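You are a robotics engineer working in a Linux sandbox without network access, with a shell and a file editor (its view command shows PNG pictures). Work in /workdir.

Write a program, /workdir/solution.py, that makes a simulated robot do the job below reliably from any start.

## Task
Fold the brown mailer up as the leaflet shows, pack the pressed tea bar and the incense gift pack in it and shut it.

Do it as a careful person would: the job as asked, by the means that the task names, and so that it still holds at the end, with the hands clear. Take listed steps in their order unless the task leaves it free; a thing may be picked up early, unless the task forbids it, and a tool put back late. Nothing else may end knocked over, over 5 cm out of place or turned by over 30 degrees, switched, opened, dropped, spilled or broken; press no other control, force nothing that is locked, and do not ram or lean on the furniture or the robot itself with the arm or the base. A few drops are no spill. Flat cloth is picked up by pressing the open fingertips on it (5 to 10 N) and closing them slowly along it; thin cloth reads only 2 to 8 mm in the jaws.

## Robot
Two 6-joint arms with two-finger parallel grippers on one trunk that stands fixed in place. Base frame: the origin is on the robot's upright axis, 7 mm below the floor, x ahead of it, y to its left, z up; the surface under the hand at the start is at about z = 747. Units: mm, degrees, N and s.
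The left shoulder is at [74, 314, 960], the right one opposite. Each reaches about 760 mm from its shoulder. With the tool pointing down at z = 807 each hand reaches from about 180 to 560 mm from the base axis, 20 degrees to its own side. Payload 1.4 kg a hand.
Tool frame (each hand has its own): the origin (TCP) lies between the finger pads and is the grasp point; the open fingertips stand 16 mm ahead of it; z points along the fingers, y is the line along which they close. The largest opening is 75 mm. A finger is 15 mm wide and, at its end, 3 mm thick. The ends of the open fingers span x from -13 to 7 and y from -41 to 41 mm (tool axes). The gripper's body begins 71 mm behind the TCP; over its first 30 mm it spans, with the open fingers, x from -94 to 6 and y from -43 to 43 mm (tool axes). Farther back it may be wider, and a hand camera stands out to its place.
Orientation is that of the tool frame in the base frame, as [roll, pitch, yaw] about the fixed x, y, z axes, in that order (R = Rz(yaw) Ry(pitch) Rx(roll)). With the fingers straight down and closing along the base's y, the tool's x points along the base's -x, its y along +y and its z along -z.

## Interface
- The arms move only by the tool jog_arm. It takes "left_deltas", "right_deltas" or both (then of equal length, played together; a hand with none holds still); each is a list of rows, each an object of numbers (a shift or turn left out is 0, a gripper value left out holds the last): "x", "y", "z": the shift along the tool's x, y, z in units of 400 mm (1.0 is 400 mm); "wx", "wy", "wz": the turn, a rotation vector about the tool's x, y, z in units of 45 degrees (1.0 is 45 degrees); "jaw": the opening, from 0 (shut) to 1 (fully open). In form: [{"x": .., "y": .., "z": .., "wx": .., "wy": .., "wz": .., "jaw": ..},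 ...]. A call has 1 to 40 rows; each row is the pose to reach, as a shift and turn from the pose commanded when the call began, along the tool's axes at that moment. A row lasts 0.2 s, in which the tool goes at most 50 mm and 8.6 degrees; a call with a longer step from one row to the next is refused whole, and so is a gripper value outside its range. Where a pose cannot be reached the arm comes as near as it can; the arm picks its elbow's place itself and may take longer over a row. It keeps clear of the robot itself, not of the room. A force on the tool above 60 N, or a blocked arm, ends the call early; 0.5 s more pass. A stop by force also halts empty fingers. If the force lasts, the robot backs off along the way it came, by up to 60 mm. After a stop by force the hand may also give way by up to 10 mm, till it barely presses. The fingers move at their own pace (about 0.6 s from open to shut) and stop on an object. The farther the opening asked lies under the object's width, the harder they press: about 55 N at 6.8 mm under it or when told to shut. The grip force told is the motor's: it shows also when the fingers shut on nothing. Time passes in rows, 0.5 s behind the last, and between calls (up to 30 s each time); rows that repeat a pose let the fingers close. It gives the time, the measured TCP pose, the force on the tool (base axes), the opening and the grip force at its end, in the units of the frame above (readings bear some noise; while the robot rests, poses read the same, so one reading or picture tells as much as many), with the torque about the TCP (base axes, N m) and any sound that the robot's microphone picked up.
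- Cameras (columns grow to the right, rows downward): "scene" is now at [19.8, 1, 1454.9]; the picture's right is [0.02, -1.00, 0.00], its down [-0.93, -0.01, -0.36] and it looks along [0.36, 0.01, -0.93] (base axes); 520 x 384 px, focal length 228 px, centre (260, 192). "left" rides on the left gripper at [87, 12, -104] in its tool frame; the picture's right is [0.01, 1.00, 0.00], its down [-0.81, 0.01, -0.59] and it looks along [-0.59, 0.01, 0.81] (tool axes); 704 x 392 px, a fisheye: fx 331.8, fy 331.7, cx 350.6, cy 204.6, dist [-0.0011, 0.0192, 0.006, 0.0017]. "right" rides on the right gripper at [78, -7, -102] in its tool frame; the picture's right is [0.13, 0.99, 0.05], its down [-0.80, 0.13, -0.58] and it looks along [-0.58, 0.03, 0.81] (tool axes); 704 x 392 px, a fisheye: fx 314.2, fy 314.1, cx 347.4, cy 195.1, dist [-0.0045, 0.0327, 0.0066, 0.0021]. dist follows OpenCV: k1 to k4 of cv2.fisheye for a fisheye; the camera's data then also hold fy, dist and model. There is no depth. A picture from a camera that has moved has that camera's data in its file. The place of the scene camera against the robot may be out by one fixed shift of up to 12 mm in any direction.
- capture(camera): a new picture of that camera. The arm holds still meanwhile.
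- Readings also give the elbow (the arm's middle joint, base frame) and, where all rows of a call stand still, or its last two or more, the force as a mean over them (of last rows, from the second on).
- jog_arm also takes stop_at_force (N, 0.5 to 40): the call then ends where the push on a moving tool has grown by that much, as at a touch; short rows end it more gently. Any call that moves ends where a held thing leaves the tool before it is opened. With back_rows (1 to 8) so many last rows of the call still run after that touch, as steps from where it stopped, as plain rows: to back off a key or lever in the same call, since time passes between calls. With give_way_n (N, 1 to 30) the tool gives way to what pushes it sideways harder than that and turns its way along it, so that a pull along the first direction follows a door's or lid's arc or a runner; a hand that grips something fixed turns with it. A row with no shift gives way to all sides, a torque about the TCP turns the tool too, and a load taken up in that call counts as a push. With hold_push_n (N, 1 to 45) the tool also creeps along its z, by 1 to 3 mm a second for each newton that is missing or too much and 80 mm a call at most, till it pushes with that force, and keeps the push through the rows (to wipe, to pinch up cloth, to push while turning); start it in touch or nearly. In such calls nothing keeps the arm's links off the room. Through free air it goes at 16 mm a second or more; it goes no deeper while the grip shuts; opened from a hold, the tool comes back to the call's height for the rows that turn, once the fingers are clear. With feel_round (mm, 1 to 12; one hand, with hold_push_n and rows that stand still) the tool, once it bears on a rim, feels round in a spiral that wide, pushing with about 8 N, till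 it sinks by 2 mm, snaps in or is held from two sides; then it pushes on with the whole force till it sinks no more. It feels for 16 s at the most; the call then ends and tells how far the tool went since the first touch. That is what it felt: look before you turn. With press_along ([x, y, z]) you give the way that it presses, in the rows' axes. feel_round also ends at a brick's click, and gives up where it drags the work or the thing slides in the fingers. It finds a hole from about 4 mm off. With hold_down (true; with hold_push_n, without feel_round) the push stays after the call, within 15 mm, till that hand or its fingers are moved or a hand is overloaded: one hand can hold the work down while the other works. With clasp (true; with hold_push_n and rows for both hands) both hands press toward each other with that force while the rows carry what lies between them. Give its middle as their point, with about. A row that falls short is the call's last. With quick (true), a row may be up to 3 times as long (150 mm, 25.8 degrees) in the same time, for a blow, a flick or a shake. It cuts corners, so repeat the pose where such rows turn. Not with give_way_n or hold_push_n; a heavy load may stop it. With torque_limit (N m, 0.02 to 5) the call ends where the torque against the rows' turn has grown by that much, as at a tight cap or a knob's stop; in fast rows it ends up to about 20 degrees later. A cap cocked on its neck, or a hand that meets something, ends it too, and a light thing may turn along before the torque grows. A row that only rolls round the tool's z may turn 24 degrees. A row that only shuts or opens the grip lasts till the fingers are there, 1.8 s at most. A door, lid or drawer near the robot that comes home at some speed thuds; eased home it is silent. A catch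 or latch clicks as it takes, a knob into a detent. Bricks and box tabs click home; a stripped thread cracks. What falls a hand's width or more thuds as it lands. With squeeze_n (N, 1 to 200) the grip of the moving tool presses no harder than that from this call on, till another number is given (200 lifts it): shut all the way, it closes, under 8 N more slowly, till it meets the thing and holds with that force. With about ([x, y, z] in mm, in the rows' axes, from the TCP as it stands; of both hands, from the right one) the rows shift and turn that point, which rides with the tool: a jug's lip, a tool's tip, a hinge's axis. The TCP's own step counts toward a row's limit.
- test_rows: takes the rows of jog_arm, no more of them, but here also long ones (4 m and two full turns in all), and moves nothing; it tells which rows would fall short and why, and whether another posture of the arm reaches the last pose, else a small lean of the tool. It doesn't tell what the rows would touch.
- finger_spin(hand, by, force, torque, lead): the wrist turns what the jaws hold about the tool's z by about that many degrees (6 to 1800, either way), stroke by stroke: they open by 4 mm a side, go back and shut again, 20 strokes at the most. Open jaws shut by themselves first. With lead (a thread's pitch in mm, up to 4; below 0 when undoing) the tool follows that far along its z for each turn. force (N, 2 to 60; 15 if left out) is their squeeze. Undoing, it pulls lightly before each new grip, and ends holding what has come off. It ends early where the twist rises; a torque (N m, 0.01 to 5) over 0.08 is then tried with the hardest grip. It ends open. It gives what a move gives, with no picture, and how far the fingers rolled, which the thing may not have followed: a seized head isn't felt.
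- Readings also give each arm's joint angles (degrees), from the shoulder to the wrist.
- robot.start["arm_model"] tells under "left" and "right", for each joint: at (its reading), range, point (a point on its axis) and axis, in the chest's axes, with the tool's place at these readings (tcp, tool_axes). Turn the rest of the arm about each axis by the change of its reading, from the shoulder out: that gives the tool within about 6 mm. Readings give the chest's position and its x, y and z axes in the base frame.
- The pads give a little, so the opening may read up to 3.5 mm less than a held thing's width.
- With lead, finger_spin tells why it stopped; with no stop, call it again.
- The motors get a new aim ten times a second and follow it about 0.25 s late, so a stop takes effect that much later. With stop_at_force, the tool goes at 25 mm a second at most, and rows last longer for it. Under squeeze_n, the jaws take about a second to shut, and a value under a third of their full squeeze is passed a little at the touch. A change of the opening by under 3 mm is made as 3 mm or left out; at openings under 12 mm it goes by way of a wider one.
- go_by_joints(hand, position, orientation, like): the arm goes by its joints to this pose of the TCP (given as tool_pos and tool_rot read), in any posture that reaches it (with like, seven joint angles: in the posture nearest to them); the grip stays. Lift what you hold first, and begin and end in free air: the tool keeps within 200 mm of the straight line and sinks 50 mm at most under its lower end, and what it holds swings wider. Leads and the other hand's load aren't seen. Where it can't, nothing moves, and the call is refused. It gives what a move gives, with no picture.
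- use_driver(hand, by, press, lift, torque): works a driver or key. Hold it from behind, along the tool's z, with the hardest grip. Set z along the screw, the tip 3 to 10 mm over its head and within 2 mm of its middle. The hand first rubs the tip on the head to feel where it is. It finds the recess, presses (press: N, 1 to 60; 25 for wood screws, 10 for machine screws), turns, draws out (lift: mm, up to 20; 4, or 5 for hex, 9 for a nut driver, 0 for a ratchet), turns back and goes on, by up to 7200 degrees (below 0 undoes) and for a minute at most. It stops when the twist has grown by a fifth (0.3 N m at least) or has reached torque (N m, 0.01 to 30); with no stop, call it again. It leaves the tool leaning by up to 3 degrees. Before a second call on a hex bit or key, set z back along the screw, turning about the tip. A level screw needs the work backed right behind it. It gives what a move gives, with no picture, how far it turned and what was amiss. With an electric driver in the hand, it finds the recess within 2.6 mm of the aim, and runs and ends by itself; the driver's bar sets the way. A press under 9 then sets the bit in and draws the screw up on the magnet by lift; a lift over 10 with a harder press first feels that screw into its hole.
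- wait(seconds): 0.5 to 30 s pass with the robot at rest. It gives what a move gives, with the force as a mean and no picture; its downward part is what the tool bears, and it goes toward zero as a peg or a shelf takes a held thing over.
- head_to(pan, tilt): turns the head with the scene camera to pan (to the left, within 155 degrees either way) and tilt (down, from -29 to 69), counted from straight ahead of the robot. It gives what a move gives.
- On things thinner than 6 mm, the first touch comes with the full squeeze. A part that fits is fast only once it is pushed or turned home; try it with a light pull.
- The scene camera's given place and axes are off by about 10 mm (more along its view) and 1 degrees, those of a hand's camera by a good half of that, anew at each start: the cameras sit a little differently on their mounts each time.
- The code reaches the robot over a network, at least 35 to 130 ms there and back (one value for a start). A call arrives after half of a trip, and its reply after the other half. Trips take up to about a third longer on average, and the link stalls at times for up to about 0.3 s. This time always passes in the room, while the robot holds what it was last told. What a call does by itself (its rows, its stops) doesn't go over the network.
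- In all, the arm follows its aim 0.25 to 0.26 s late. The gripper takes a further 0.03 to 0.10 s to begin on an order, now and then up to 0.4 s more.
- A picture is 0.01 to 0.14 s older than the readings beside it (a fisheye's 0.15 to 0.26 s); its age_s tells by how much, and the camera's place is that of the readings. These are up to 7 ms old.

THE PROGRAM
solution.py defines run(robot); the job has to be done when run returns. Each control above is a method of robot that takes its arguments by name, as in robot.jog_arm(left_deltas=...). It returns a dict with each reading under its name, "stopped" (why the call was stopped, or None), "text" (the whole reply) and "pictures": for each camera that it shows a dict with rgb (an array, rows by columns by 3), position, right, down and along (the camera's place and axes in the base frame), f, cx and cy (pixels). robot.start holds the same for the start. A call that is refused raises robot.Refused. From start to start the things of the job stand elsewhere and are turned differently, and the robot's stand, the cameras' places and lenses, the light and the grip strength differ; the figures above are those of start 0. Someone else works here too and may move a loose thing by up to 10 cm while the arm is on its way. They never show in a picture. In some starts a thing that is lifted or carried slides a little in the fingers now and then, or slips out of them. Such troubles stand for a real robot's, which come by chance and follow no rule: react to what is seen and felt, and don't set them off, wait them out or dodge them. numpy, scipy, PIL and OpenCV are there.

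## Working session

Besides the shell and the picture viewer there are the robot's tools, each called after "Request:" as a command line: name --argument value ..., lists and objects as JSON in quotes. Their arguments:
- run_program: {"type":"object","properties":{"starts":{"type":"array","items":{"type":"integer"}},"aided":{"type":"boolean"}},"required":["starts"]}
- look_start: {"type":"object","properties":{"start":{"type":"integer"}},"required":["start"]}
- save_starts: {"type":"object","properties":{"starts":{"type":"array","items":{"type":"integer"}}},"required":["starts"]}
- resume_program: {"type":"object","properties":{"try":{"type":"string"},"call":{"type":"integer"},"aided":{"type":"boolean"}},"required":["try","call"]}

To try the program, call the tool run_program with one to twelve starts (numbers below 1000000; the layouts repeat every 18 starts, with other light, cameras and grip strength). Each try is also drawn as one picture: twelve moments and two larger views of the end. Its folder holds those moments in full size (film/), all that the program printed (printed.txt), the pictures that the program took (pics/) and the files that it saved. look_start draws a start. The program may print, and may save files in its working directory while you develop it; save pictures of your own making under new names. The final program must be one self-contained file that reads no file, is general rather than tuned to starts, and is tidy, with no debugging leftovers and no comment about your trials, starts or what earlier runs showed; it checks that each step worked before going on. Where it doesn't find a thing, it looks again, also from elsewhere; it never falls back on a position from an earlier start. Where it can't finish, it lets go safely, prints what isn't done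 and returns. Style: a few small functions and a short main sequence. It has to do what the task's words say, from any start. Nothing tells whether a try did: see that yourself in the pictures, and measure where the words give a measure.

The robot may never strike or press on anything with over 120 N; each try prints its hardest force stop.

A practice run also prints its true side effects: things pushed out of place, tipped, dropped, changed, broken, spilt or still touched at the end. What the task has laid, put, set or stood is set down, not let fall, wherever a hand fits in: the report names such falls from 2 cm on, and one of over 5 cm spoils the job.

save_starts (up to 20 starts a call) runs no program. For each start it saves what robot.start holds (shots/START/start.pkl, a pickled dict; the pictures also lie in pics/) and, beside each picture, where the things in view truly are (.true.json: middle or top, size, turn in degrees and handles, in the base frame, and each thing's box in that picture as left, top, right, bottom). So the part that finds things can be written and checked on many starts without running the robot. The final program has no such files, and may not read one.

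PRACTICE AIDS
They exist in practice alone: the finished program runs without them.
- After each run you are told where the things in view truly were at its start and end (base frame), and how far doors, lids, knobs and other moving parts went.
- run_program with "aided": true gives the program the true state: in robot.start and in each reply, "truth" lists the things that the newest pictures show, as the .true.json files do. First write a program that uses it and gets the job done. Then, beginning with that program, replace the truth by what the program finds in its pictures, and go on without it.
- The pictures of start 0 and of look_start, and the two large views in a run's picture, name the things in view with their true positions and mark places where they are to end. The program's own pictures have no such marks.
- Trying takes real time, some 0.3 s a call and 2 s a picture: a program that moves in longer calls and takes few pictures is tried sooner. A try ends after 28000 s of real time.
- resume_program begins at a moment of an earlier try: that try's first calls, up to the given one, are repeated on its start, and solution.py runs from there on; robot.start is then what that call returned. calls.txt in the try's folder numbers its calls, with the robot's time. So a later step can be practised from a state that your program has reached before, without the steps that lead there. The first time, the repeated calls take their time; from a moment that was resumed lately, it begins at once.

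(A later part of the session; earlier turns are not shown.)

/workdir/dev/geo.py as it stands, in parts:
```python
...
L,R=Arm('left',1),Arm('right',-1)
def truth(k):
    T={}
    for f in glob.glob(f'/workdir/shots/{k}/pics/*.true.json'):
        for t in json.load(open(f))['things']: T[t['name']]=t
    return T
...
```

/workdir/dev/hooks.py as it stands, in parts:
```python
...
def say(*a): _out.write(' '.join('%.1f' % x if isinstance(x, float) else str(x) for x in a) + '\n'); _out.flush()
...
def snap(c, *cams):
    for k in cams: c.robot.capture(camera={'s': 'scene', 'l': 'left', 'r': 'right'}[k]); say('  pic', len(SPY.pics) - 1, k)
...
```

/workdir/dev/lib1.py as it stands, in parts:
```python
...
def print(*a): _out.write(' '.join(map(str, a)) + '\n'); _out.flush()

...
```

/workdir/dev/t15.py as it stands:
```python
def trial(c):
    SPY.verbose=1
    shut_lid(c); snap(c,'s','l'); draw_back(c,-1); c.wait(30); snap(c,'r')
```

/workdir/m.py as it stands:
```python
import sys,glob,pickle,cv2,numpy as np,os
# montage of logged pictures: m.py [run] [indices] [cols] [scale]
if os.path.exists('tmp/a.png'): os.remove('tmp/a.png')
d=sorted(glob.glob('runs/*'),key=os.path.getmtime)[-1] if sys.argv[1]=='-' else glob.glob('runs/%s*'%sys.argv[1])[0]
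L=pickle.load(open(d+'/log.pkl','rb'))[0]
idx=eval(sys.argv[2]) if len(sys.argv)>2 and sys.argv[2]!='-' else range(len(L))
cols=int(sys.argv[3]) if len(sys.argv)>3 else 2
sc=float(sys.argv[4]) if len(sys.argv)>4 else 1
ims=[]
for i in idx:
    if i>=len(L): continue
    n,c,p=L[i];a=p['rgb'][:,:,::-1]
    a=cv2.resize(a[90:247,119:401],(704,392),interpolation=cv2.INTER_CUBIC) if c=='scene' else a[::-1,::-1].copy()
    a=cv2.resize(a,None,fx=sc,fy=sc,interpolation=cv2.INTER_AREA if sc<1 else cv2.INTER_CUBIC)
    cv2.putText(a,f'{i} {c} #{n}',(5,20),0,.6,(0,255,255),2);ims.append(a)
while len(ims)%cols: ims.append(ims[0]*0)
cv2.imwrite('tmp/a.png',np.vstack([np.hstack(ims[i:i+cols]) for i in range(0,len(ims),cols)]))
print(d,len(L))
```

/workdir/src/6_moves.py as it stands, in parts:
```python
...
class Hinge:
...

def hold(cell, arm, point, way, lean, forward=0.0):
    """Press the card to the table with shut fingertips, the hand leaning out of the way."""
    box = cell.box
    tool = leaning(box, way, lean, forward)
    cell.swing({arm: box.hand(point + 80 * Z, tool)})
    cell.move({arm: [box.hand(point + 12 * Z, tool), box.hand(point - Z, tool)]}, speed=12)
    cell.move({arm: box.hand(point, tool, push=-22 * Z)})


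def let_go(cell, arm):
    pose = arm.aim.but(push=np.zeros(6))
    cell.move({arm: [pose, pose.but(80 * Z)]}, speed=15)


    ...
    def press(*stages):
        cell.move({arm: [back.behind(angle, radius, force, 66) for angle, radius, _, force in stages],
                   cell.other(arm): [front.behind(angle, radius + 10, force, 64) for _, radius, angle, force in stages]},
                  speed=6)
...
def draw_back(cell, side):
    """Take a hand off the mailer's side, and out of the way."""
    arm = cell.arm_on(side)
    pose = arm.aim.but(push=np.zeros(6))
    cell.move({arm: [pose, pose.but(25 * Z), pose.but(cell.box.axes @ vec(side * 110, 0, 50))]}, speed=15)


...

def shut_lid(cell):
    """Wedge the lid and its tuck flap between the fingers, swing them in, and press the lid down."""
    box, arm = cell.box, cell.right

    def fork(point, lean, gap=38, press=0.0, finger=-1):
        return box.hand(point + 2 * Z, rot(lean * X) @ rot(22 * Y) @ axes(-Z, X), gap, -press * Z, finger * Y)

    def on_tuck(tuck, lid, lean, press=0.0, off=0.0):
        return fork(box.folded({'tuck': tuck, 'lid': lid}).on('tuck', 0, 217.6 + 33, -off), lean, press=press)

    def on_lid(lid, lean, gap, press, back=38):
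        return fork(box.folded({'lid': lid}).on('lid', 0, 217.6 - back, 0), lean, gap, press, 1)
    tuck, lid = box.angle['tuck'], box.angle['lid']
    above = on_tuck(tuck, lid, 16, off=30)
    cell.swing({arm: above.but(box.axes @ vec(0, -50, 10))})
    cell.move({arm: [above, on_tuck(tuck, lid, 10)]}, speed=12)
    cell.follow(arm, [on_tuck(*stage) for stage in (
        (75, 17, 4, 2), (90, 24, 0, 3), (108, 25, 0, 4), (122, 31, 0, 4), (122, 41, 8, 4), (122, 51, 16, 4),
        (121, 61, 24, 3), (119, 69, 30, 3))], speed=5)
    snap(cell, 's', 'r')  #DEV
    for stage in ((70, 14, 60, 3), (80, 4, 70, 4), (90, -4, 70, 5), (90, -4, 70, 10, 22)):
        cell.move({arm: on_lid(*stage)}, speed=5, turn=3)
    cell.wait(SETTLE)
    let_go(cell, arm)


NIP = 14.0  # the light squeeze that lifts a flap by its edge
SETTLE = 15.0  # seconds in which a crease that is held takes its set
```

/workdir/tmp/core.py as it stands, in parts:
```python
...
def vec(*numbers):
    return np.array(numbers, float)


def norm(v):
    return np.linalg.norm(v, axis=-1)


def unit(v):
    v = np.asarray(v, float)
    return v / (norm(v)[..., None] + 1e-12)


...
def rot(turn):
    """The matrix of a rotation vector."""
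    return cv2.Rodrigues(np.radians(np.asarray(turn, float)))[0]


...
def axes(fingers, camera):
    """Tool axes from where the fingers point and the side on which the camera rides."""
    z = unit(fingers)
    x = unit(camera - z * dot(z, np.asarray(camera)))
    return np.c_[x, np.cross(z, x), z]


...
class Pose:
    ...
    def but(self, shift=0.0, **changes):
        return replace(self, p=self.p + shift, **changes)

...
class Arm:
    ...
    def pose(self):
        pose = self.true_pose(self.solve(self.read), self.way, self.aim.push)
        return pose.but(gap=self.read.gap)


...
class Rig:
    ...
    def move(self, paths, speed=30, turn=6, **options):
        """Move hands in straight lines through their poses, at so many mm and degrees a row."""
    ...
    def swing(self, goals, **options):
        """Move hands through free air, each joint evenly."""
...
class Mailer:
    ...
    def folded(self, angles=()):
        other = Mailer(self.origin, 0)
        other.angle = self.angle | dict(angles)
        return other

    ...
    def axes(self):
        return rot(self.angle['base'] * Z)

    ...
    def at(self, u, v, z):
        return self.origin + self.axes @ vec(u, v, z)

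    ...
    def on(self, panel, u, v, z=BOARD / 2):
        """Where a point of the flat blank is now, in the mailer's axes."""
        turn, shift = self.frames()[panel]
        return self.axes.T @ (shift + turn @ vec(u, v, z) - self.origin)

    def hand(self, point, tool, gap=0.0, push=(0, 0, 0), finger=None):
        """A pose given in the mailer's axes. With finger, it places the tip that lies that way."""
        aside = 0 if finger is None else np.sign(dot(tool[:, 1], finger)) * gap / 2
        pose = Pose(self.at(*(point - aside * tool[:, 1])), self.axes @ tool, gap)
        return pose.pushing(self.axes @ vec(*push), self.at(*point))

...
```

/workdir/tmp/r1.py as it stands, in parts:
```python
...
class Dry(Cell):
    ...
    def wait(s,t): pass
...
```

```bash
cd /workdir && ./o 60; ls runs/047_start17 runs/047_start17/film; python3 - <<'E'
import json,glob
for f in glob.glob('shots/17/pics/*scene*.true.json'):
    d=json.load(open(f))
    for k,v in d.items():
        if k!='things': print(k,v)
    for t in d['things']: print(t)
E
```

```text
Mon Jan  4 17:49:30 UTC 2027
/workdir/runs/047_start17
374 r[ -0.1  17.6 227. ] F[ 2 -3 -1] g38.4/0 | Lt=95 Lo=90 Li=85 Lw=85 Tk=54 F=90 B=89 Rw=86 Rt=91 Ri=88 Rfe=90 M(417, 1, 735, -91, 0)
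375 r[ -0.3  50.7 191.6] F[ 0 -1  1] g38.4/0 | Rbe=90
376 r[ -0.2  19.3 169.9] F[-2  5  4] g38.2/0 | Tk=70 Lid=15 B=91
377 r[ -0.4  12.2 165. ] F[1 0 3] g38.2/0 | Tk=72 Lid=19 Ro=90
378 r[ -0.3 -10.7 141.3] F[-1  1  4] g38.4/0 | Lw=87 Tk=76 Lid=34
379 r[ -0.2  -5.7 145.2] F[ 1 -2  2] g38.4/1 | Lw=85 Lid=31
380 r[  0.3  -2.4 147.2] F[ 2 -4  4] g38.4/1 | Lid=29
381 r[  0.2  -1.5 139. ] F[ 2 -4  6] g38.6/2 | Tk=91 Lid=30
382 r[  0.4  -1.6 136.2] F[ 0 -5  5] g38.6/2 | Tk=95 Lid=31
383 r[  0.6   0.7 135.8] F[ 2 -6  5] g38.6/2 | Tk=98
384 r[  1.5   2.3 123.9] F[-1 -4  5] g38.6/2 | Tk=117 Lid=30
385 r[  3.1  13.8 109.9] F[0 0 3] g37.9/6 | Tk=140 Lid=25
386 r[  0.8  13.1 110.2] F[-2  5  0] g37.0/4 | Tk=142 Lid=23
387 r[  1.2   6.6 111.8] F[-2  5  0] g37.0/4 | Lid=24 M(413, -1, 736, -93, 0)
388 r[  3.8  -9.8 107. ] F[-1  5 -1] g37.0/3 | Tk=141 Lid=30 M(403, -2, 735, -97, 0)
389 r[  3.6 -11.2 105.3] F[2 3 3] g37.2/4 | 
390 r[  3.2 -12.  104.5] F[2 3 2] g37.2/5 | Lid=32 M(403, -2, 735, -98, 0)
391 r[  1.9 -18.   97.4] F[1 3 4] g37.2/4 | Lw=88 Lid=41 Rw=87
392 r[  0.3 -22.4  89.3] F[3 0 6] g37.0/3 | Lid=49
393 r[ -0.8 -29.7  75.5] F[2 0 6] g37.0/3 | Tk=138 Lid=65 Rw=88
394 r[ -1.3 -30.   74.5] F[ 4 -3  6] g37.0/3 | Lid=66
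395 r[ -0.9 -29.   74.7] F[ 4 -2  4] g37.0/4 | 
  pic 0 s
  pic 1 r
398 r[ -1.3 -34.5  80.9] F[ 1 -1  3] g60.5/2 | Tk=111 Lid=59
399 r[ -1.5 -38.6  78.4] F[0 0 4] g69.8/1 | Lid=65 Tk=94
400 r[ -1.7 -41.7  71.5] F[ 1 -2  6] g69.6/0 | Lid=81 Tk=74
401 r[ -1.2 -43.7  67.9] F[-2  2  8] g69.8/1 | Lid=83 Tk=68
402 | F=90
403 r[  1.  -58.6 146.6] F[ 1  0 -1] g69.6/0 | Lid=52
  pic 2 s
  pic 3 l
406 l[-201.1   -7.5  117.8] F[ 0 -2  0] g0.0/45 | 
407 | 
  pic 4 r
END 408 | true F=90 B=91 Lid=52 Tk=68 Rfe=90 Rbe=90 Ro=90 Rt=91 Ri=88 Rw=88 Lfe=90 Lbe=90 Lo=90 Lt=95 Li=85 Lw=88
runs/047_start17:
calls.txt
film
film.png
log.pkl
out.txt
pics
printed.txt
solution.py

runs/047_start17/film:
00_923s.png
01_923s.png
02_955s.png
03_955s.png
04_955s.png
05_955s.png
06_979s.png
07_979s.png
08_979s.png
09_979s.png
10_1013s.png
11_1013s.png
time_s 0.0
{'name': 'brown mailer', 'centre': [395.0, 37.0, 735.0], 'size': [196.0, 108.0, 3.0], 'yaw': -88.0, 'tilt': 0, 'foot_top_z': [733.0, 736.0], 'box': [222, 205, 276, 233]}
{'name': 'pressed tea bar', 'centre': [402.0, 321.0, 743.0], 'size': [87.0, 44.0, 18.0], 'yaw': -76.0, 'tilt': 0, 'foot_top_z': [733.0, 752.0], 'box': [161, 207, 186, 224]}
{'name': 'brown mailer inside', 'top': [399.0, 37.0, 736.0], 'size': [152.0, 81.0], 'yaw': -88.0}
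{'name': 'incense gift pack', 'centre': [464.0, -356.0, 742.0], 'size': [112.0, 35.0, 18.0], 'yaw': -45.0, 'tilt': 0, 'foot_top_z': [733.0, 751.0], 'box': [337, 190, 362, 214]}
{'name': 'brown mailer right inner wall', 'centre': [402.0, -156.0, 735.0], 'handles': [[403.0, -177.0, 735.0]], 'moves': 'turns', 'axis': [-1.0, -0.04, 0.0], 'pivot': [401.0, -127.0, 735.0], 'now': 0.0, 'shut_open': [90.0, 0.0], 'box': [291, 205, 310, 230]}
{'name': 'brown mailer left outer wall', 'centre': [391.0, 165.0, 735.0], 'moves': 'turns', 'axis': [1.0, 0.04, 0.0], 'pivot': [392.0, 135.0, 735.0], 'now': -0.0, 'shut_open': [90.0, 0.0], 'box': [205, 206, 224, 234]}
{'name': 'brown mailer right wall top', 'centre': [401.0, -124.0, 735.0], 'moves': 'turns', 'axis': [-1.0, -0.04, 0.0], 'pivot': [401.0, -120.0, 735.0], 'now': 0.0, 'shut_open': [90.0, 0.0], 'box': [289, 205, 294, 230]}
{'name': 'brown mailer left wall top', 'centre': [390.0, 198.0, 735.0], 'moves': 'turns', 'axis': [1.0, 0.04, 0.0], 'pivot': [390.0, 194.0, 735.0], 'now': 0.0, 'shut_open': [90.0, 0.0], 'box': [204, 208, 208, 233]}
{'name': 'brown mailer left front ear', 'centre': [309.0, 153.0, 735.0], 'handles': [[312.0, 171.0, 735.0]], 'moves': 'turns', 'axis': [1.0, 0.04, 0.0], 'pivot': [308.0, 129.0, 735.0], 'now': -0.0, 'shut_open': [90.0, 0.0], 'box': [208, 233, 223, 248]}
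{'name': 'brown mailer right outer wall', 'centre': [400.0, -91.0, 735.0], 'moves': 'turns', 'axis': [-1.0, -0.04, 0.0], 'pivot': [399.0, -61.0, 735.0], 'now': -0.0, 'shut_open': [90.0, 0.0], 'box': [274, 204, 293, 231]}
{'name': 'brown mailer left inner wall', 'centre': [388.0, 230.0, 735.0], 'handles': [[388.0, 251.0, 735.0]], 'moves': 'turns', 'axis': [1.0, 0.04, 0.0], 'pivot': [390.0, 201.0, 735.0], 'now': 0.0, 'shut_open': [90.0, 0.0], 'box': [188, 208, 206, 233]}
{'name': 'brown mailer right front ear', 'centre': [317.0, -84.0, 735.0], 'handles': [[322.0, -103.0, 735.0]], 'moves': 'turns', 'axis': [-1.0, -0.04, 0.0], 'pivot': [314.0, -61.0, 735.0], 'now': -0.0, 'shut_open': [90.0, 0.0], 'box': [275, 231, 290, 246]}
{'name': 'brown mailer left back ear', 'centre': [473.0, 158.0, 735.0], 'handles': [[469.0, 177.0, 735.0]], 'moves': 'turns', 'axis': [1.0, 0.04, 0.0], 'pivot': [476.0, 135.0, 735.0], 'now': 0.0, 'shut_open': [90.0, 0.0], 'box': [212, 194, 225, 206]}
{'name': 'brown mailer right back ear', 'centre': [482.0, -79.0, 735.0], 'handles': [[478.0, -97.0, 735.0]], 'moves': 'turns', 'axis': [-1.0, -0.04, 0.0], 'pivot': [483.0, -55.0, 735.0], 'now': 0.0, 'shut_open': [90.0, 0.0], 'box': [272, 193, 286, 204]}
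{'name': 'brown mailer front wall', 'centre': [312.0, 34.0, 735.0], 'moves': 'turns', 'axis': [-0.04, 1.0, 0.0], 'pivot': [341.0, 35.0, 735.0], 'now': 0.0, 'shut_open': [90.0, 0.0], 'box': [222, 231, 277, 249]}
{'name': 'brown mailer back wall', 'centre': [479.0, 40.0, 735.0], 'moves': 'turns', 'axis': [0.04, -1.0, 0.0], 'pivot': [449.0, 39.0, 735.0], 'now': -0.0, 'shut_open': [90.0, 0.0], 'box': [225, 192, 273, 206]}
```

View /workdir/runs/047_start17/film.png

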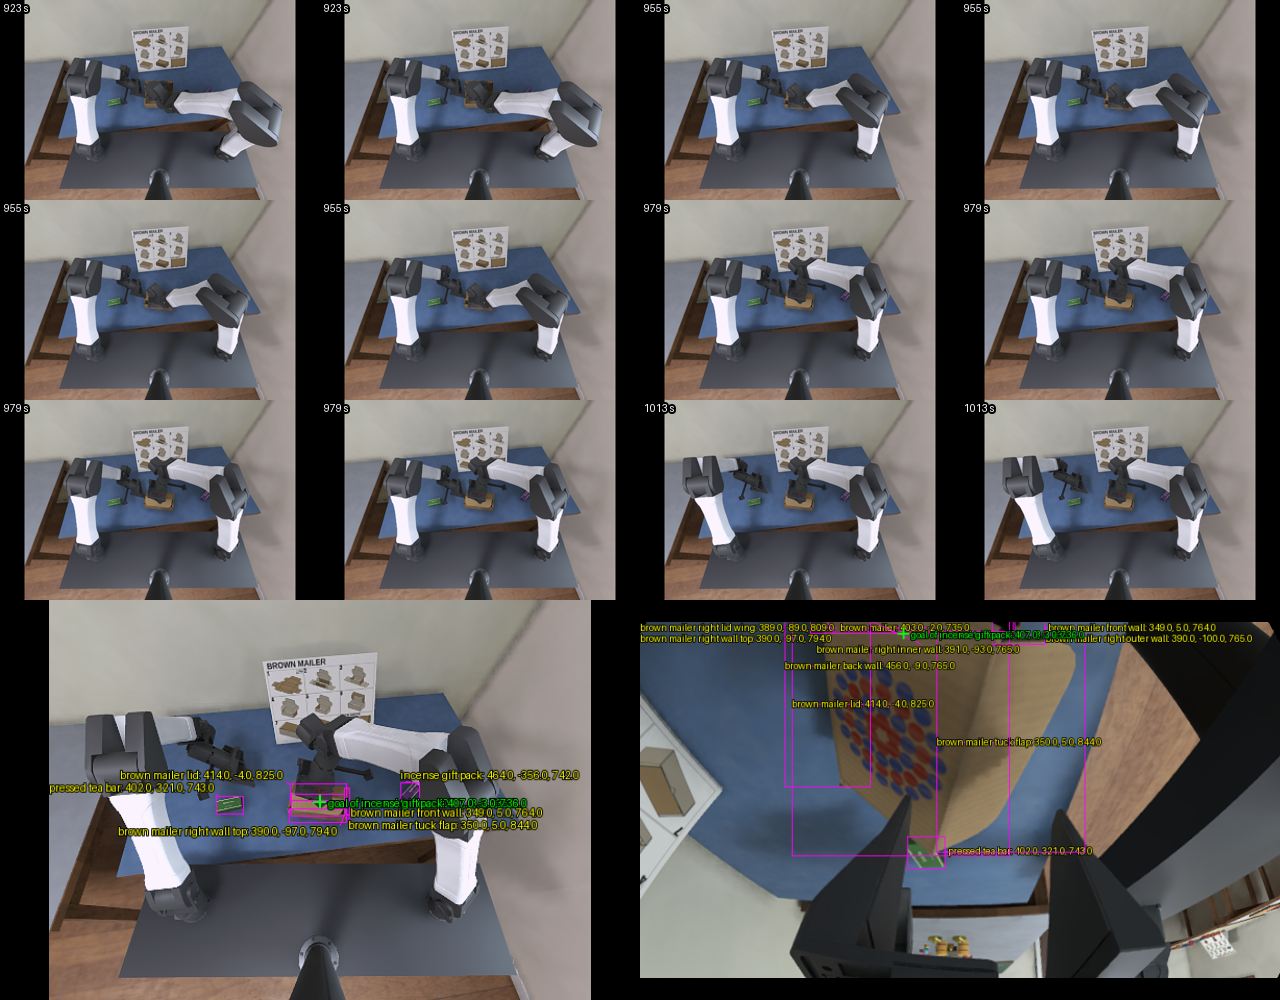

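```bash
cd /workdir && python3 m.py 047 "[0,1,2,3,4]" 2 1; cat runs/047_start17/printed.txt | tail -20; cat tmp/g2.py; cat tmp/r1.py
```

```text
runs/047_start17 5
import sys; sys.path[:0]=['dev','tmp']
from r1 import *
core.snap=lambda *a:None
class D(Dry):
    def play(s,tracks,**k):
        n=len(s.log); super().play(tracks); print(np.min(s.log[n:],0),*[(a.links(a.aim).round(),clear(a,a.aim,s.box,first=2,lim=5)) for a in tracks])
    def insist(s,*a): pass
box=Mailer((410,7,735),-90)
box.angle|={n:90 for n in NAMES if n in('front','back') or (not isinstance(n,str) and n[0]!='wing')}|{'tuck':12}
if __name__=='__main__':
    c=D(box); press_home(c,-1); fold_wing(c,1); box.angle['wing',1]=box.angle['wing',-1]=86
    c=D(box); print(); hold(c,c.left,vec(-95.5,-5,62),-X,48); fold_tuck(c); c.box.angle['tuck']=55; print(); shut_lid(c)
import sys; sys.path.insert(0,'dev')
from geo import *
import core,types
core.say=print
class Dry(Cell):
    def __init__(s,box):
        s.left,s.right=s.arms=(L,R); s.box=box; s.log=[]
        for a in s.arms: a.aim=a.read=s.rest_pose(a)
    def play(s,tracks,**k):
        for row in zip(*tracks.values()):
            P={a:a.aim for a in s.arms}
            for a,(q,aim) in zip(tracks,row): a.aim=aim; P[a]=a.nominal(q).but(gap=aim.gap)
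            s.log.append((min(a.margin(a.aim) for a in s.arms),min(beam_clear(P[a]) for a in tracks),apart(*P.values()) if norm(P[L].p-P[R].p)<330 else 200))
    def wait(s,t): pass
if __name__=='__main__':
  for k in range(18):
    m=truth(k).get('brown mailer')
    c=Dry(Mailer(vec(*m['centre'])-1.5*Z,m['yaw'])); print(k,end=' '); raise_front(c); print('    ',np.min(c.log,0))
```

```bash
cd /workdir && python3 - <<'E'
s=open('src/6_moves.py').read()
a=s.index('def shut_lid'); b=s.index('NIP = 14')
s=s[:a]+'''def shut_lid(cell):
    """Bend the tuck flap under, take it and the lid between the fingers, swing them in, and press."""
    box, arm, along = cell.box, cell.right, -15
    hinge = box.on('lid', along, 113)

    def fork(point, finger, lean, gap, inward, onward):
        radial = unit(hinge - point)
        return box.hand(point + 2 * Z, rot(lean * X) @ rot(22 * Y) @ axes(-Z, X), gap,
                        inward * radial + onward * np.cross(radial, X), finger * Y)

    def on_tuck(tuck, lid, lean, gap, inward=0.0, onward=0.0, radius=32, off=0.0):
        point = box.folded({'tuck': tuck, 'lid': lid}).on('tuck', along, 217.6 + radius, -off)
        return fork(point, -1, lean, gap, inward, onward)

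    def on_lid(lid, lean, gap, onward, back):
        return fork(box.folded({'lid': lid}).on('lid', along, 217.6 - back, 0), 1, lean, gap, 0, onward)

    def reach(pose):
        tips = pose.p + vec(0.5, -0.5)[:, None] * pose.gap * pose.R[:, 1]
        return norm(tips - box.at(*hinge)).max()
    tuck, lid = box.angle['tuck'], box.angle['lid']
    above = on_tuck(tuck, lid, 10, 50, radius=38, off=30)
    cell.swing({arm: above.but(box.axes @ vec(0, -50, 10))})
    cell.move({arm: [above, on_tuck(tuck, lid, 5, 50, radius=40)]}, speed=12)
    cell.move({arm: on_tuck(75, 11, 0, 50, 2.5, 0.5, 35)}, speed=5)
    cell.move({arm: on_tuck(95, 13, -6, 50, 4.5, 0.6)}, speed=5)
    for inward in np.arange(5.0, 12.0):
        cell.move({arm: on_tuck(121, 13, -12, 44, inward, 0.7)}, speed=5)
        say('   reach', reach(arm.pose), reach(arm.aim))  #DEV
        if reach(arm.pose) < reach(arm.aim) + 2:
            break
    cell.move({arm: on_tuck(121, 15, -12, 33, inward, 0.7)}, speed=5)
    for lid in (22, 34, 46, 58, 72):
        cell.move({arm: on_tuck(121, lid, lid - 30, 33, 2.5, 2.2)}, speed=5)
    snap(cell, 's', 'r')  #DEV
    for stage in ((76, 25, 38, 3, 28), (78, 5, 50, 3, 22), (90, -8, 50, 4, 16), (90, -8, 50, 14, 16)):
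        cell.move({arm: on_lid(*stage)}, speed=5, turn=3)
    cell.wait(SETTLE)
    let_go(cell, arm)


'''+s[b:]
s=s.replace('''def hold(cell, arm, point, way, lean, forward=0.0):''','''def hold(cell, arm, point, way, lean, forward=0.0, force=22.0):''').replace("push=-22 * Z)})","push=-force * Z)})")
open('src/6_moves.py','w').write(s)
open('dev/t15.py','w').write('''def trial(c):
    SPY.verbose=1
    c.move({c.left:[c.left.aim.but(push=np.zeros(6)),c.left.aim.but(40*Z,push=np.zeros(6))]})
    hold(c,c.left,vec(-95.5,-5,62),-X,38,0,34)
    shut_lid(c); snap(c,'s','l'); draw_back(c,-1); c.wait(30); snap(c,'r')
''')
E
sed -i 's/hold(c,c.left,vec(-95.5,-5,62),-X,48)/hold(c,c.left,vec(-95.5,-5,62),-X,38,0,34)/' tmp/g2.py
sed -i 's/a.aim=aim; P\[a\]/a.aim=a.read=aim; P[a]/' tmp/r1.py
./mk t15 043 tuck && python3 tmp/g2.py | tail -30
```

```text
resume 043_start17 372
[ 12.7 232.5 150.6] (array([-3., 40., 98., 45., 43., 85.]), '')

[ 13.4 125.5 200. ] (array([12., 30., 96., 45., 53., 16.]), '')
[ 13.4 130.  200. ] (array([ 12.,  39., 102.,  29.,  53.,  16.]), '')
[ 13.4 130.  200. ] (array([ 12.,  39., 102.,  30.,  53.,  16.]), '')
[39.5 76.  95.1] (array([ 64.,  15., 136., -31., 137., -63.]), '')
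[41.4 94.5 98.7] (array([ 43.,  28.,  86.,  38.,  99., -52.]), '')
[ 50.2 221.5 102.5] (array([ 43.,  28.,  86.,  38.,  99., -52.]), '')
[ 51.  182.5  87. ] (array([ 47.,  22., 107.,  10., 112., -56.]), '')
[ 51.  108.6  66.5] (array([ 51.,  25., 123., -28., 124., -67.]), '')
[15.8 62.8 56.9] (array([ 52.,  41., 129., -72., 130., -84.]), '')
[24.7 62.8 58.6] (array([ 58.,  11., 122.,  -3., 126., -56.]), '')

[ 25.5 141.5  94.4] (array([ 41.,  34.,  61.,  63.,  80., -49.]), '')
[  6.8 239.7  96.4] (array([ 38.,  46.,  48.,  68.,  76., -51.]), '')
[ 14.5 226.9  88.5] (array([ 38.,  45.,  56.,  66.,  73., -50.]), '')
[ 10.7 227.6  82.2] (array([ 37.,  52.,  46.,  73.,  69., -50.]), '')
[-10.3 232.1  75.9] (array([ 35.,  65.,  25.,  86.,  65., -52.]), '')
   reach 96.99327439893763 95.47562208633694
[ -4.1 236.3  75.8] (array([ 36.,  60.,  35.,  81.,  65., -51.]), '')
[  7.9 221.9  74.9] (array([ 37.,  51.,  54.,  68.,  68., -50.]), 'body/tuck:4')
[ 26.6 190.2  73.3] (array([ 41.,  37.,  81.,  45.,  76., -47.]), 'body/tuck:-3')
[ 48.1 159.5  69.5] (array([ 46.,  29.,  99.,  25.,  86., -46.]), 'body/tuck:1')
[ 51.  118.7  66.5] (array([ 51.,  25., 114.,   6.,  96., -47.]), '')
[48.7 70.  66.2] (array([ 56.,  28., 126., -17., 108., -50.]), '')
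[50.3 78.6 59.1] (array([ 51.,  27., 115.,   5.,  94., -45.]), '')
[ 51.  110.9  51.6] (array([ 46.,  32.,  99.,  29.,  78., -43.]), '')
[ 45.9 132.6  39. ] (array([ 43.,  40.,  88.,  42.,  69., -44.]), 'body/tuck:5')
[ 45.9 139.   39. ] (array([ 43.,  40.,  88.,  42.,  69., -44.]), 'body/tuck:5')
[ 30.4 139.   39. ] (array([ 43.,  35.,  78.,  58.,  69., -44.]), '')
```

```bash
cd /workdir && python3 - <<'E'
s=open('src/6_moves.py').read()
s=s.replace("on_tuck(tuck, lid, 5, 50, radius=40)","on_tuck(tuck, lid, 8, 50, radius=40)")
s=s.replace("on_tuck(75, 11, 0, 50, 2.5, 0.5, 35)","on_tuck(75, 12, 4, 50, 2.5, 0.5, 35)")
s=s.replace("on_tuck(95, 13, -6, 50, 4.5, 0.6)","on_tuck(95, 15, 0, 50, 4.5, 0.6)")
s=s.replace("on_tuck(121, 13, -12, 44, inward, 0.7)","on_tuck(121, 18, 0, 42, inward, 0.7)")
s=s.replace("on_tuck(121, 15, -12, 33, inward, 0.7)","on_tuck(121, 19, 0, 32, inward, 0.7)")
s=s.replace("for lid in (22, 34, 46, 58, 72)","for lid in (26, 36, 46, 58, 72)").replace("lid - 30, 33, 2.5","lid - 30, 32, 2.5")
open('src/6_moves.py','w').write(s)
E
./mk t15 043 tuck && python3 tmp/g2.py | tail -18
```

```text
resume 043_start17 372

[ 25.5 141.5  94.4] (array([ 41.,  34.,  61.,  63.,  80., -49.]), '')
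[  6.8 239.7  96.4] (array([ 38.,  42.,  55.,  63.,  78., -51.]), '')
[ 21.5 220.   88.2] (array([ 39.,  40.,  64.,  59.,  76., -49.]), '')
[ 25.4 219.4  83.7] (array([ 38.,  44.,  60.,  61.,  73., -49.]), '')
[ 26.3 218.7  78.6] (array([ 38.,  44.,  64.,  58.,  73., -49.]), '')
   reach 96.97193498994338 95.3822508887604
[ 30.2 215.5  78.2] (array([ 39.,  43.,  66.,  57.,  73., -49.]), '')
[ 28.7 210.5  74.7] (array([ 39.,  45.,  65.,  59.,  71., -49.]), 'body/tuck:1')
[ 35.  184.8  72.9] (array([ 42.,  35.,  84.,  41.,  78., -47.]), 'body/tuck:-4 cam/tuck:4')
[ 51.  159.   69.4] (array([ 46.,  29.,  99.,  25.,  86., -46.]), 'body/tuck:1')
[ 51.  118.2  66.5] (array([ 51.,  25., 114.,   6.,  96., -47.]), '')
[48.7 69.5 66.2] (array([ 56.,  28., 126., -18., 108., -50.]), '')
[50.3 78.2 59.1] (array([ 51.,  27., 115.,   5.,  94., -45.]), '')
[ 51.  110.9  51.6] (array([ 46.,  32.,  99.,  29.,  78., -43.]), '')
[ 45.9 132.6  39. ] (array([ 43.,  40.,  88.,  42.,  69., -44.]), 'body/tuck:5')
[ 45.9 139.   39. ] (array([ 43.,  40.,  88.,  42.,  69., -44.]), 'body/tuck:5')
[ 30.4 139.   39. ] (array([ 43.,  35.,  78.,  58.,  69., -44.]), '')
```

Request:
resume_program --try "043_start17" --call 372 --aided true

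```text
start 17: the program ran to its end; ended at 1010 s after 29 calls; force stops 0; side effects: none; picture: runs/048_start17/film.png
truly, at the start (base frame, mm): brown mailer middle [395.0, 37.0, 735.0], turned -88.0 degrees; pressed tea bar middle [402.0, 321.0, 743.0], turned -76.0 degrees; brown mailer inside top [399.0, 37.0, 736.0], turned -88.0 degrees; incense gift pack middle [464.0, -356.0, 742.0], turned -45.0 degrees; brown mailer right inner wall middle [402.0, -156.0, 735.0], turned to 0.0 degrees (shut 90.0, open 0.0); brown mailer left outer wall middle [391.0, 165.0, 735.0], turned to -0.0 degrees (shut 90.0, open 0.0); brown mailer right wall top middle [401.0, -124.0, 735.0], turned to 0.0 degrees (shut 90.0, open 0.0); brown mailer left wall top middle [390.0, 198.0, 735.0], turned to 0.0 degrees (shut 90.0, open 0.0); brown mailer left front ear middle [309.0, 153.0, 735.0], turned to -0.0 degrees (shut 90.0, open 0.0); brown mailer right outer wall middle [400.0, -91.0, 735.0], turned to -0.0 degrees (shut 90.0, open 0.0); brown mailer left inner wall middle [388.0, 230.0, 735.0], turned to 0.0 degrees (shut 90.0, open 0.0); brown mailer right front ear middle [317.0, -84.0, 735.0], turned to -0.0 degrees (shut 90.0, open 0.0); brown mailer left back ear middle [473.0, 158.0, 735.0], turned to 0.0 degrees (shut 90.0, open 0.0); brown mailer right back ear middle [482.0, -79.0, 735.0], turned to 0.0 degrees (shut 90.0, open 0.0); brown mailer front wall middle [312.0, 34.0, 735.0], turned to 0.0 degrees (shut 90.0, open 0.0); brown mailer back wall middle [479.0, 40.0, 735.0], turned to -0.0 degrees (shut 90.0, open 0.0)
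truly, at the end (base frame, mm): brown mailer middle [417.0, 1.0, 735.0], turned -91.0 degrees; pressed tea bar middle [402.0, 321.0, 743.0], turned -76.0 degrees; incense gift pack middle [464.0, -356.0, 742.0], turned -45.0 degrees; brown mailer lid middle [417.0, 1.0, 792.0], turned to 91.2 degrees (shut 90.0, open 0.0); brown mailer front wall middle [362.0, 2.0, 764.0], turned to 89.1 degrees (shut 90.0, open 0.0); brown mailer tuck flap middle [365.0, 2.0, 763.0], turned to 88.4 degrees (shut 90.0, open 0.0); brown mailer left wall top middle [418.0, 96.0, 794.0], turned to 95.0 degrees (shut 90.0, open 0.0); brown mailer left outer wall middle [418.0, 100.0, 765.0], turned to 89.6 degrees (shut 90.0, open 0.0); brown mailer right wall top middle [415.0, -94.0, 794.0], turned to 91.3 degrees (shut 90.0, open 0.0); brown mailer left lid wing middle [419.0, 89.0, 770.0], turned to 88.0 degrees (shut 90.0, open 0.0); brown mailer left inner wall middle [418.0, 93.0, 764.0], turned to 85.2 degrees (shut 90.0, open 0.0); brown mailer left front ear middle [388.0, 97.0, 763.0], turned to 89.5 degrees (shut 90.0, open 0.0); brown mailer right lid wing middle [416.0, -86.0, 770.0], turned to 89.0 degrees (shut 90.0, open 0.0); brown mailer right front ear middle [384.0, -94.0, 763.0], turned to 89.5 degrees (shut 90.0, open 0.0); brown mailer back wall middle [470.0, 0.0, 765.0], turned to 91.3 degrees (shut 90.0, open 0.0); brown mailer right inner wall middle [415.0, -90.0, 765.0], turned to 88.0 degrees (shut 90.0, open 0.0)
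truly, parts that move: brown mailer right inner wall turns from 90 (shut) to 0 (open) degrees: 0 at the start, 0 to 88 on the way, 88 at the end; brown mailer left outer wall turns from 90 (shut) to 0 (open) degrees: -0 at the start, -0 to 89.6 on the way, 89.6 at the end; brown mailer right wall top turns from 90 (shut) to 0 (open) degrees: 0 at the start, 0 to 91.3 on the way, 91.3 at the end; brown mailer left wall top turns from 90 (shut) to 0 (open) degrees: 0 at the start, 0 to 95 on the way, 95 at the end; brown mailer left front ear turns from 90 (shut) to 0 (open) degrees: -0 at the start, -0 to 89.5 on the way, 89.5 at the end; brown mailer right outer wall turns from 90 (shut) to 0 (open) degrees: -0 at the start, -0 to 89.5 on the way, 89.5 at the end; brown mailer left inner wall turns from 90 (shut) to 0 (open) degrees: 0 at the start, 0 to 85.4 on the way, 85.2 at the end; brown mailer right front ear turns from 90 (shut) to 0 (open) degrees: -0 at the start, -0 to 89.5 on the way, 89.5 at the end
```

```bash
cd /workdir && ./o; python3 m.py - - 2 0.8
```

```text
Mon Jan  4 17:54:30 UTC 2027
/workdir/runs/048_start17
374 l[-87.8  -7.8 110.9] F[-1 -1 -2] g0.0/44 | Lw=85 Lt=95 Tk=54 Lo=90 Li=85 Rw=86 F=90 B=89 Rt=91 Ri=88 Rfe=90 M(417, 1, 735, -91, 0)
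375 l[-94.5  -5.7 140.6] F[-1 -3  0] g0.0/44 | 
376 l[-94.7  -6.9  62.7] F[ 0 -1  2] g0.0/45 | 
377 l[-102.   -11.5   50.2] F[ 1  2 31] g0.0/44 | M(417, 1, 737, -91, 1)
378 r[-15.2  20.1 228.2] F[ 3 -2 -1] g50.4/0 | 
379 r[-15.   52.  194.2] F[-2  5  1] g50.4/0 | Lid=3 Rbe=90
380 r[-12.1  30.4 171.5] F[-1  2  4] g50.4/0 | Tk=79 Lid=10 B=91 M(417, 1, 735, -91, 0)
381 r[-11.8  31.1 158.3] F[ 2 -4  4] g50.4/0 | Tk=99
382 r[-10.5  29.3 132.8] F[ 1 -1  3] g41.5/0 | Tk=131 Lid=2
   reach 85.9 95.4
383 r[-10.7  30.7 132.4] F[-2  2  4] g31.2/2 | Tk=140 Lid=5
384 r[-13.4  20.  131.2] F[1 0 2] g31.4/3 | Tk=137 Lid=9
385 r[-12.2  12.9 124.7] F[0 4 5] g31.2/3 | Tk=138 Lid=20
386 r[-12.6   3.3 117.4] F[0 4 4] g31.2/3 | Lid=29 Ro=90
387 r[-12.9  -6.  106.9] F[0 1 4] g31.2/3 | Tk=140 Lw=87 Lid=39 Rw=87
388 r[-12.8 -14.7  88.3] F[-1  1  3] g31.2/2 | Tk=141 Lw=88 Lid=54 Rw=88
  pic 0 s
  pic 1 r
391 r[-15.8 -30.1  79.4] F[1 1 3] g37.2/4 | Tk=124 Lid=66
392 r[-15.2 -42.3  80.7] F[2 0 3] g49.0/2 | Tk=102 Lid=73
393 r[-13.4 -50.1  67. ] F[ 1 -1  2] g48.7/0 | Tk=90 Lid=89 F=89 Rw=89
394 r[-11.4 -53.5  62.3] F[ 1  0 13] g48.7/0 | Tk=88 Lid=91
395 | 
396 r[-15.1 -55.2 147.9] F[ 0 -1 -1] g48.7/0 | 
  pic 2 s
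398 | Lfe=90
  pic 3 l
399 l[-197.8   -6.7  119.5] F[ 0 -1  0] g0.0/45 | 
400 | 
  pic 4 r
END 401 | true F=89 B=91 Lid=91 Tk=88 Rfe=90 Rbe=90 Ro=90 Rt=91 Ri=88 Rw=89 Lfe=90 Lbe=90 Lo=90 Lt=95 Li=85 Lw=88
runs/048_start17 5
```

View /workdir/tmp/a.png

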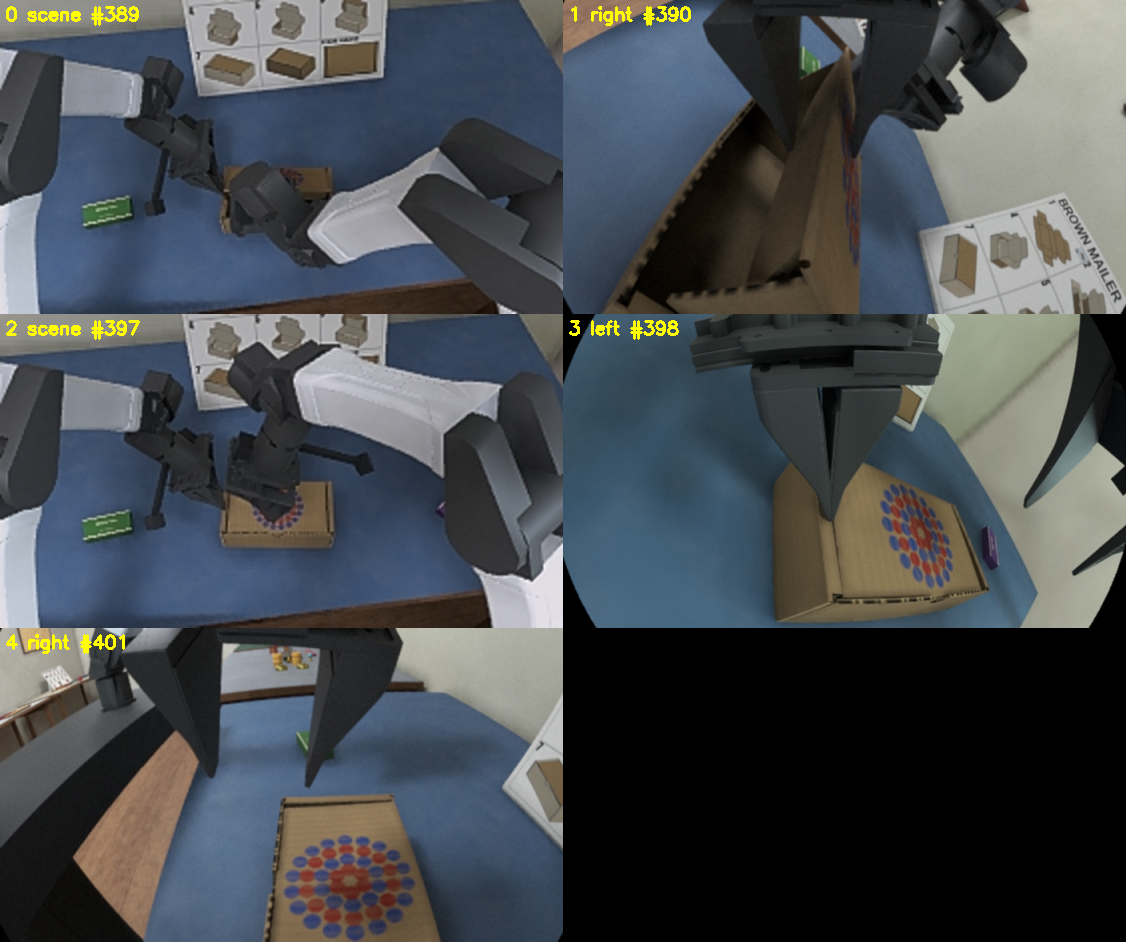

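```bash
cd /workdir
python3 - <<'E'
import sys; sys.path[:0]=['dev','tmp']
from geo import *
for k in range(18):
    T=truth(k); print(k,*[(n[:5],T[n]['centre'][:2],T[n]['yaw']) if n in T else None for n in ('brown mailer','pressed tea bar','incense gift pack')],[n for n in T if not n.startswith(('brown','pressed','incense'))])
E
```

```text
0 ('brown', [326.0, 63.0], -89.0) ('press', [373.0, 350.0], -83.0) ('incen', [337.0, -251.0], 53.0) []
1 ('brown', [406.0, -38.0], 14.0) ('press', [395.0, -266.0], 169.0) ('incen', [306.0, 420.0], -38.0) []
2 ('brown', [444.0, -54.0], -170.0) ('press', [344.0, 205.0], -137.0) ('incen', [316.0, -364.0], -124.0) []
3 ('brown', [305.0, -127.0], -110.0) ('press', [335.0, -452.0], -140.0) ('incen', [317.0, 190.0], 128.0) []
4 ('brown', [379.0, 63.0], -4.0) ('press', [388.0, -111.0], -11.0) ('incen', [397.0, 395.0], 4.0) []
5 ('brown', [474.0, 10.0], 140.0) ('press', [391.0, -323.0], 26.0) ('incen', [259.0, 338.0], 53.0) []
6 ('brown', [414.0, -38.0], 109.0) ('press', [328.0, -416.0], 93.0) ('incen', [479.0, 216.0], -154.0) ['leaflet']
7 ('brown', [358.0, -38.0], -77.0) ('press', [445.0, -325.0], -177.0) ('incen', [237.0, 241.0], -143.0) []
8 ('brown', [322.0, -92.0], -136.0) ('press', [378.0, -376.0], -60.0) ('incen', [276.0, 143.0], -17.0) []
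9 ('brown', [399.0, -64.0], 174.0) ('press', [393.0, 139.0], -65.0) ('incen', [228.0, -560.0], 153.0) []
10 ('brown', [409.0, -34.0], -145.0) ('press', [349.0, 276.0], 57.0) ('incen', [490.0, -360.0], 176.0) []
11 ('brown', [386.0, -73.0], -76.0) ('press', [614.0, -383.0], -92.0) ('incen', [452.0, 282.0], 163.0) []
12 ('brown', [407.0, -257.0], 19.0) ('press', [368.0, -503.0], 9.0) ('incen', [320.0, 243.0], 13.0) []
13 ('brown', [443.0, 61.0], -100.0) ('press', [401.0, 354.0], -172.0) ('incen', [426.0, -336.0], -45.0) []
14 ('brown', [350.0, -173.0], 170.0) ('press', [458.0, 106.0], -69.0) ('incen', [494.0, -427.0], -48.0) []
15 ('brown', [311.0, -31.0], -88.0) ('press', [225.0, 351.0], -180.0) ('incen', [577.0, -173.0], 33.0) []
16 ('brown', [481.0, -144.0], -88.0) ('press', [489.0, -467.0], 70.0) ('incen', [410.0, 185.0], 140.0) []
17 ('brown', [395.0, 37.0], -88.0) ('press', [402.0, 321.0], -76.0) ('incen', [464.0, -356.0], -45.0) []
```

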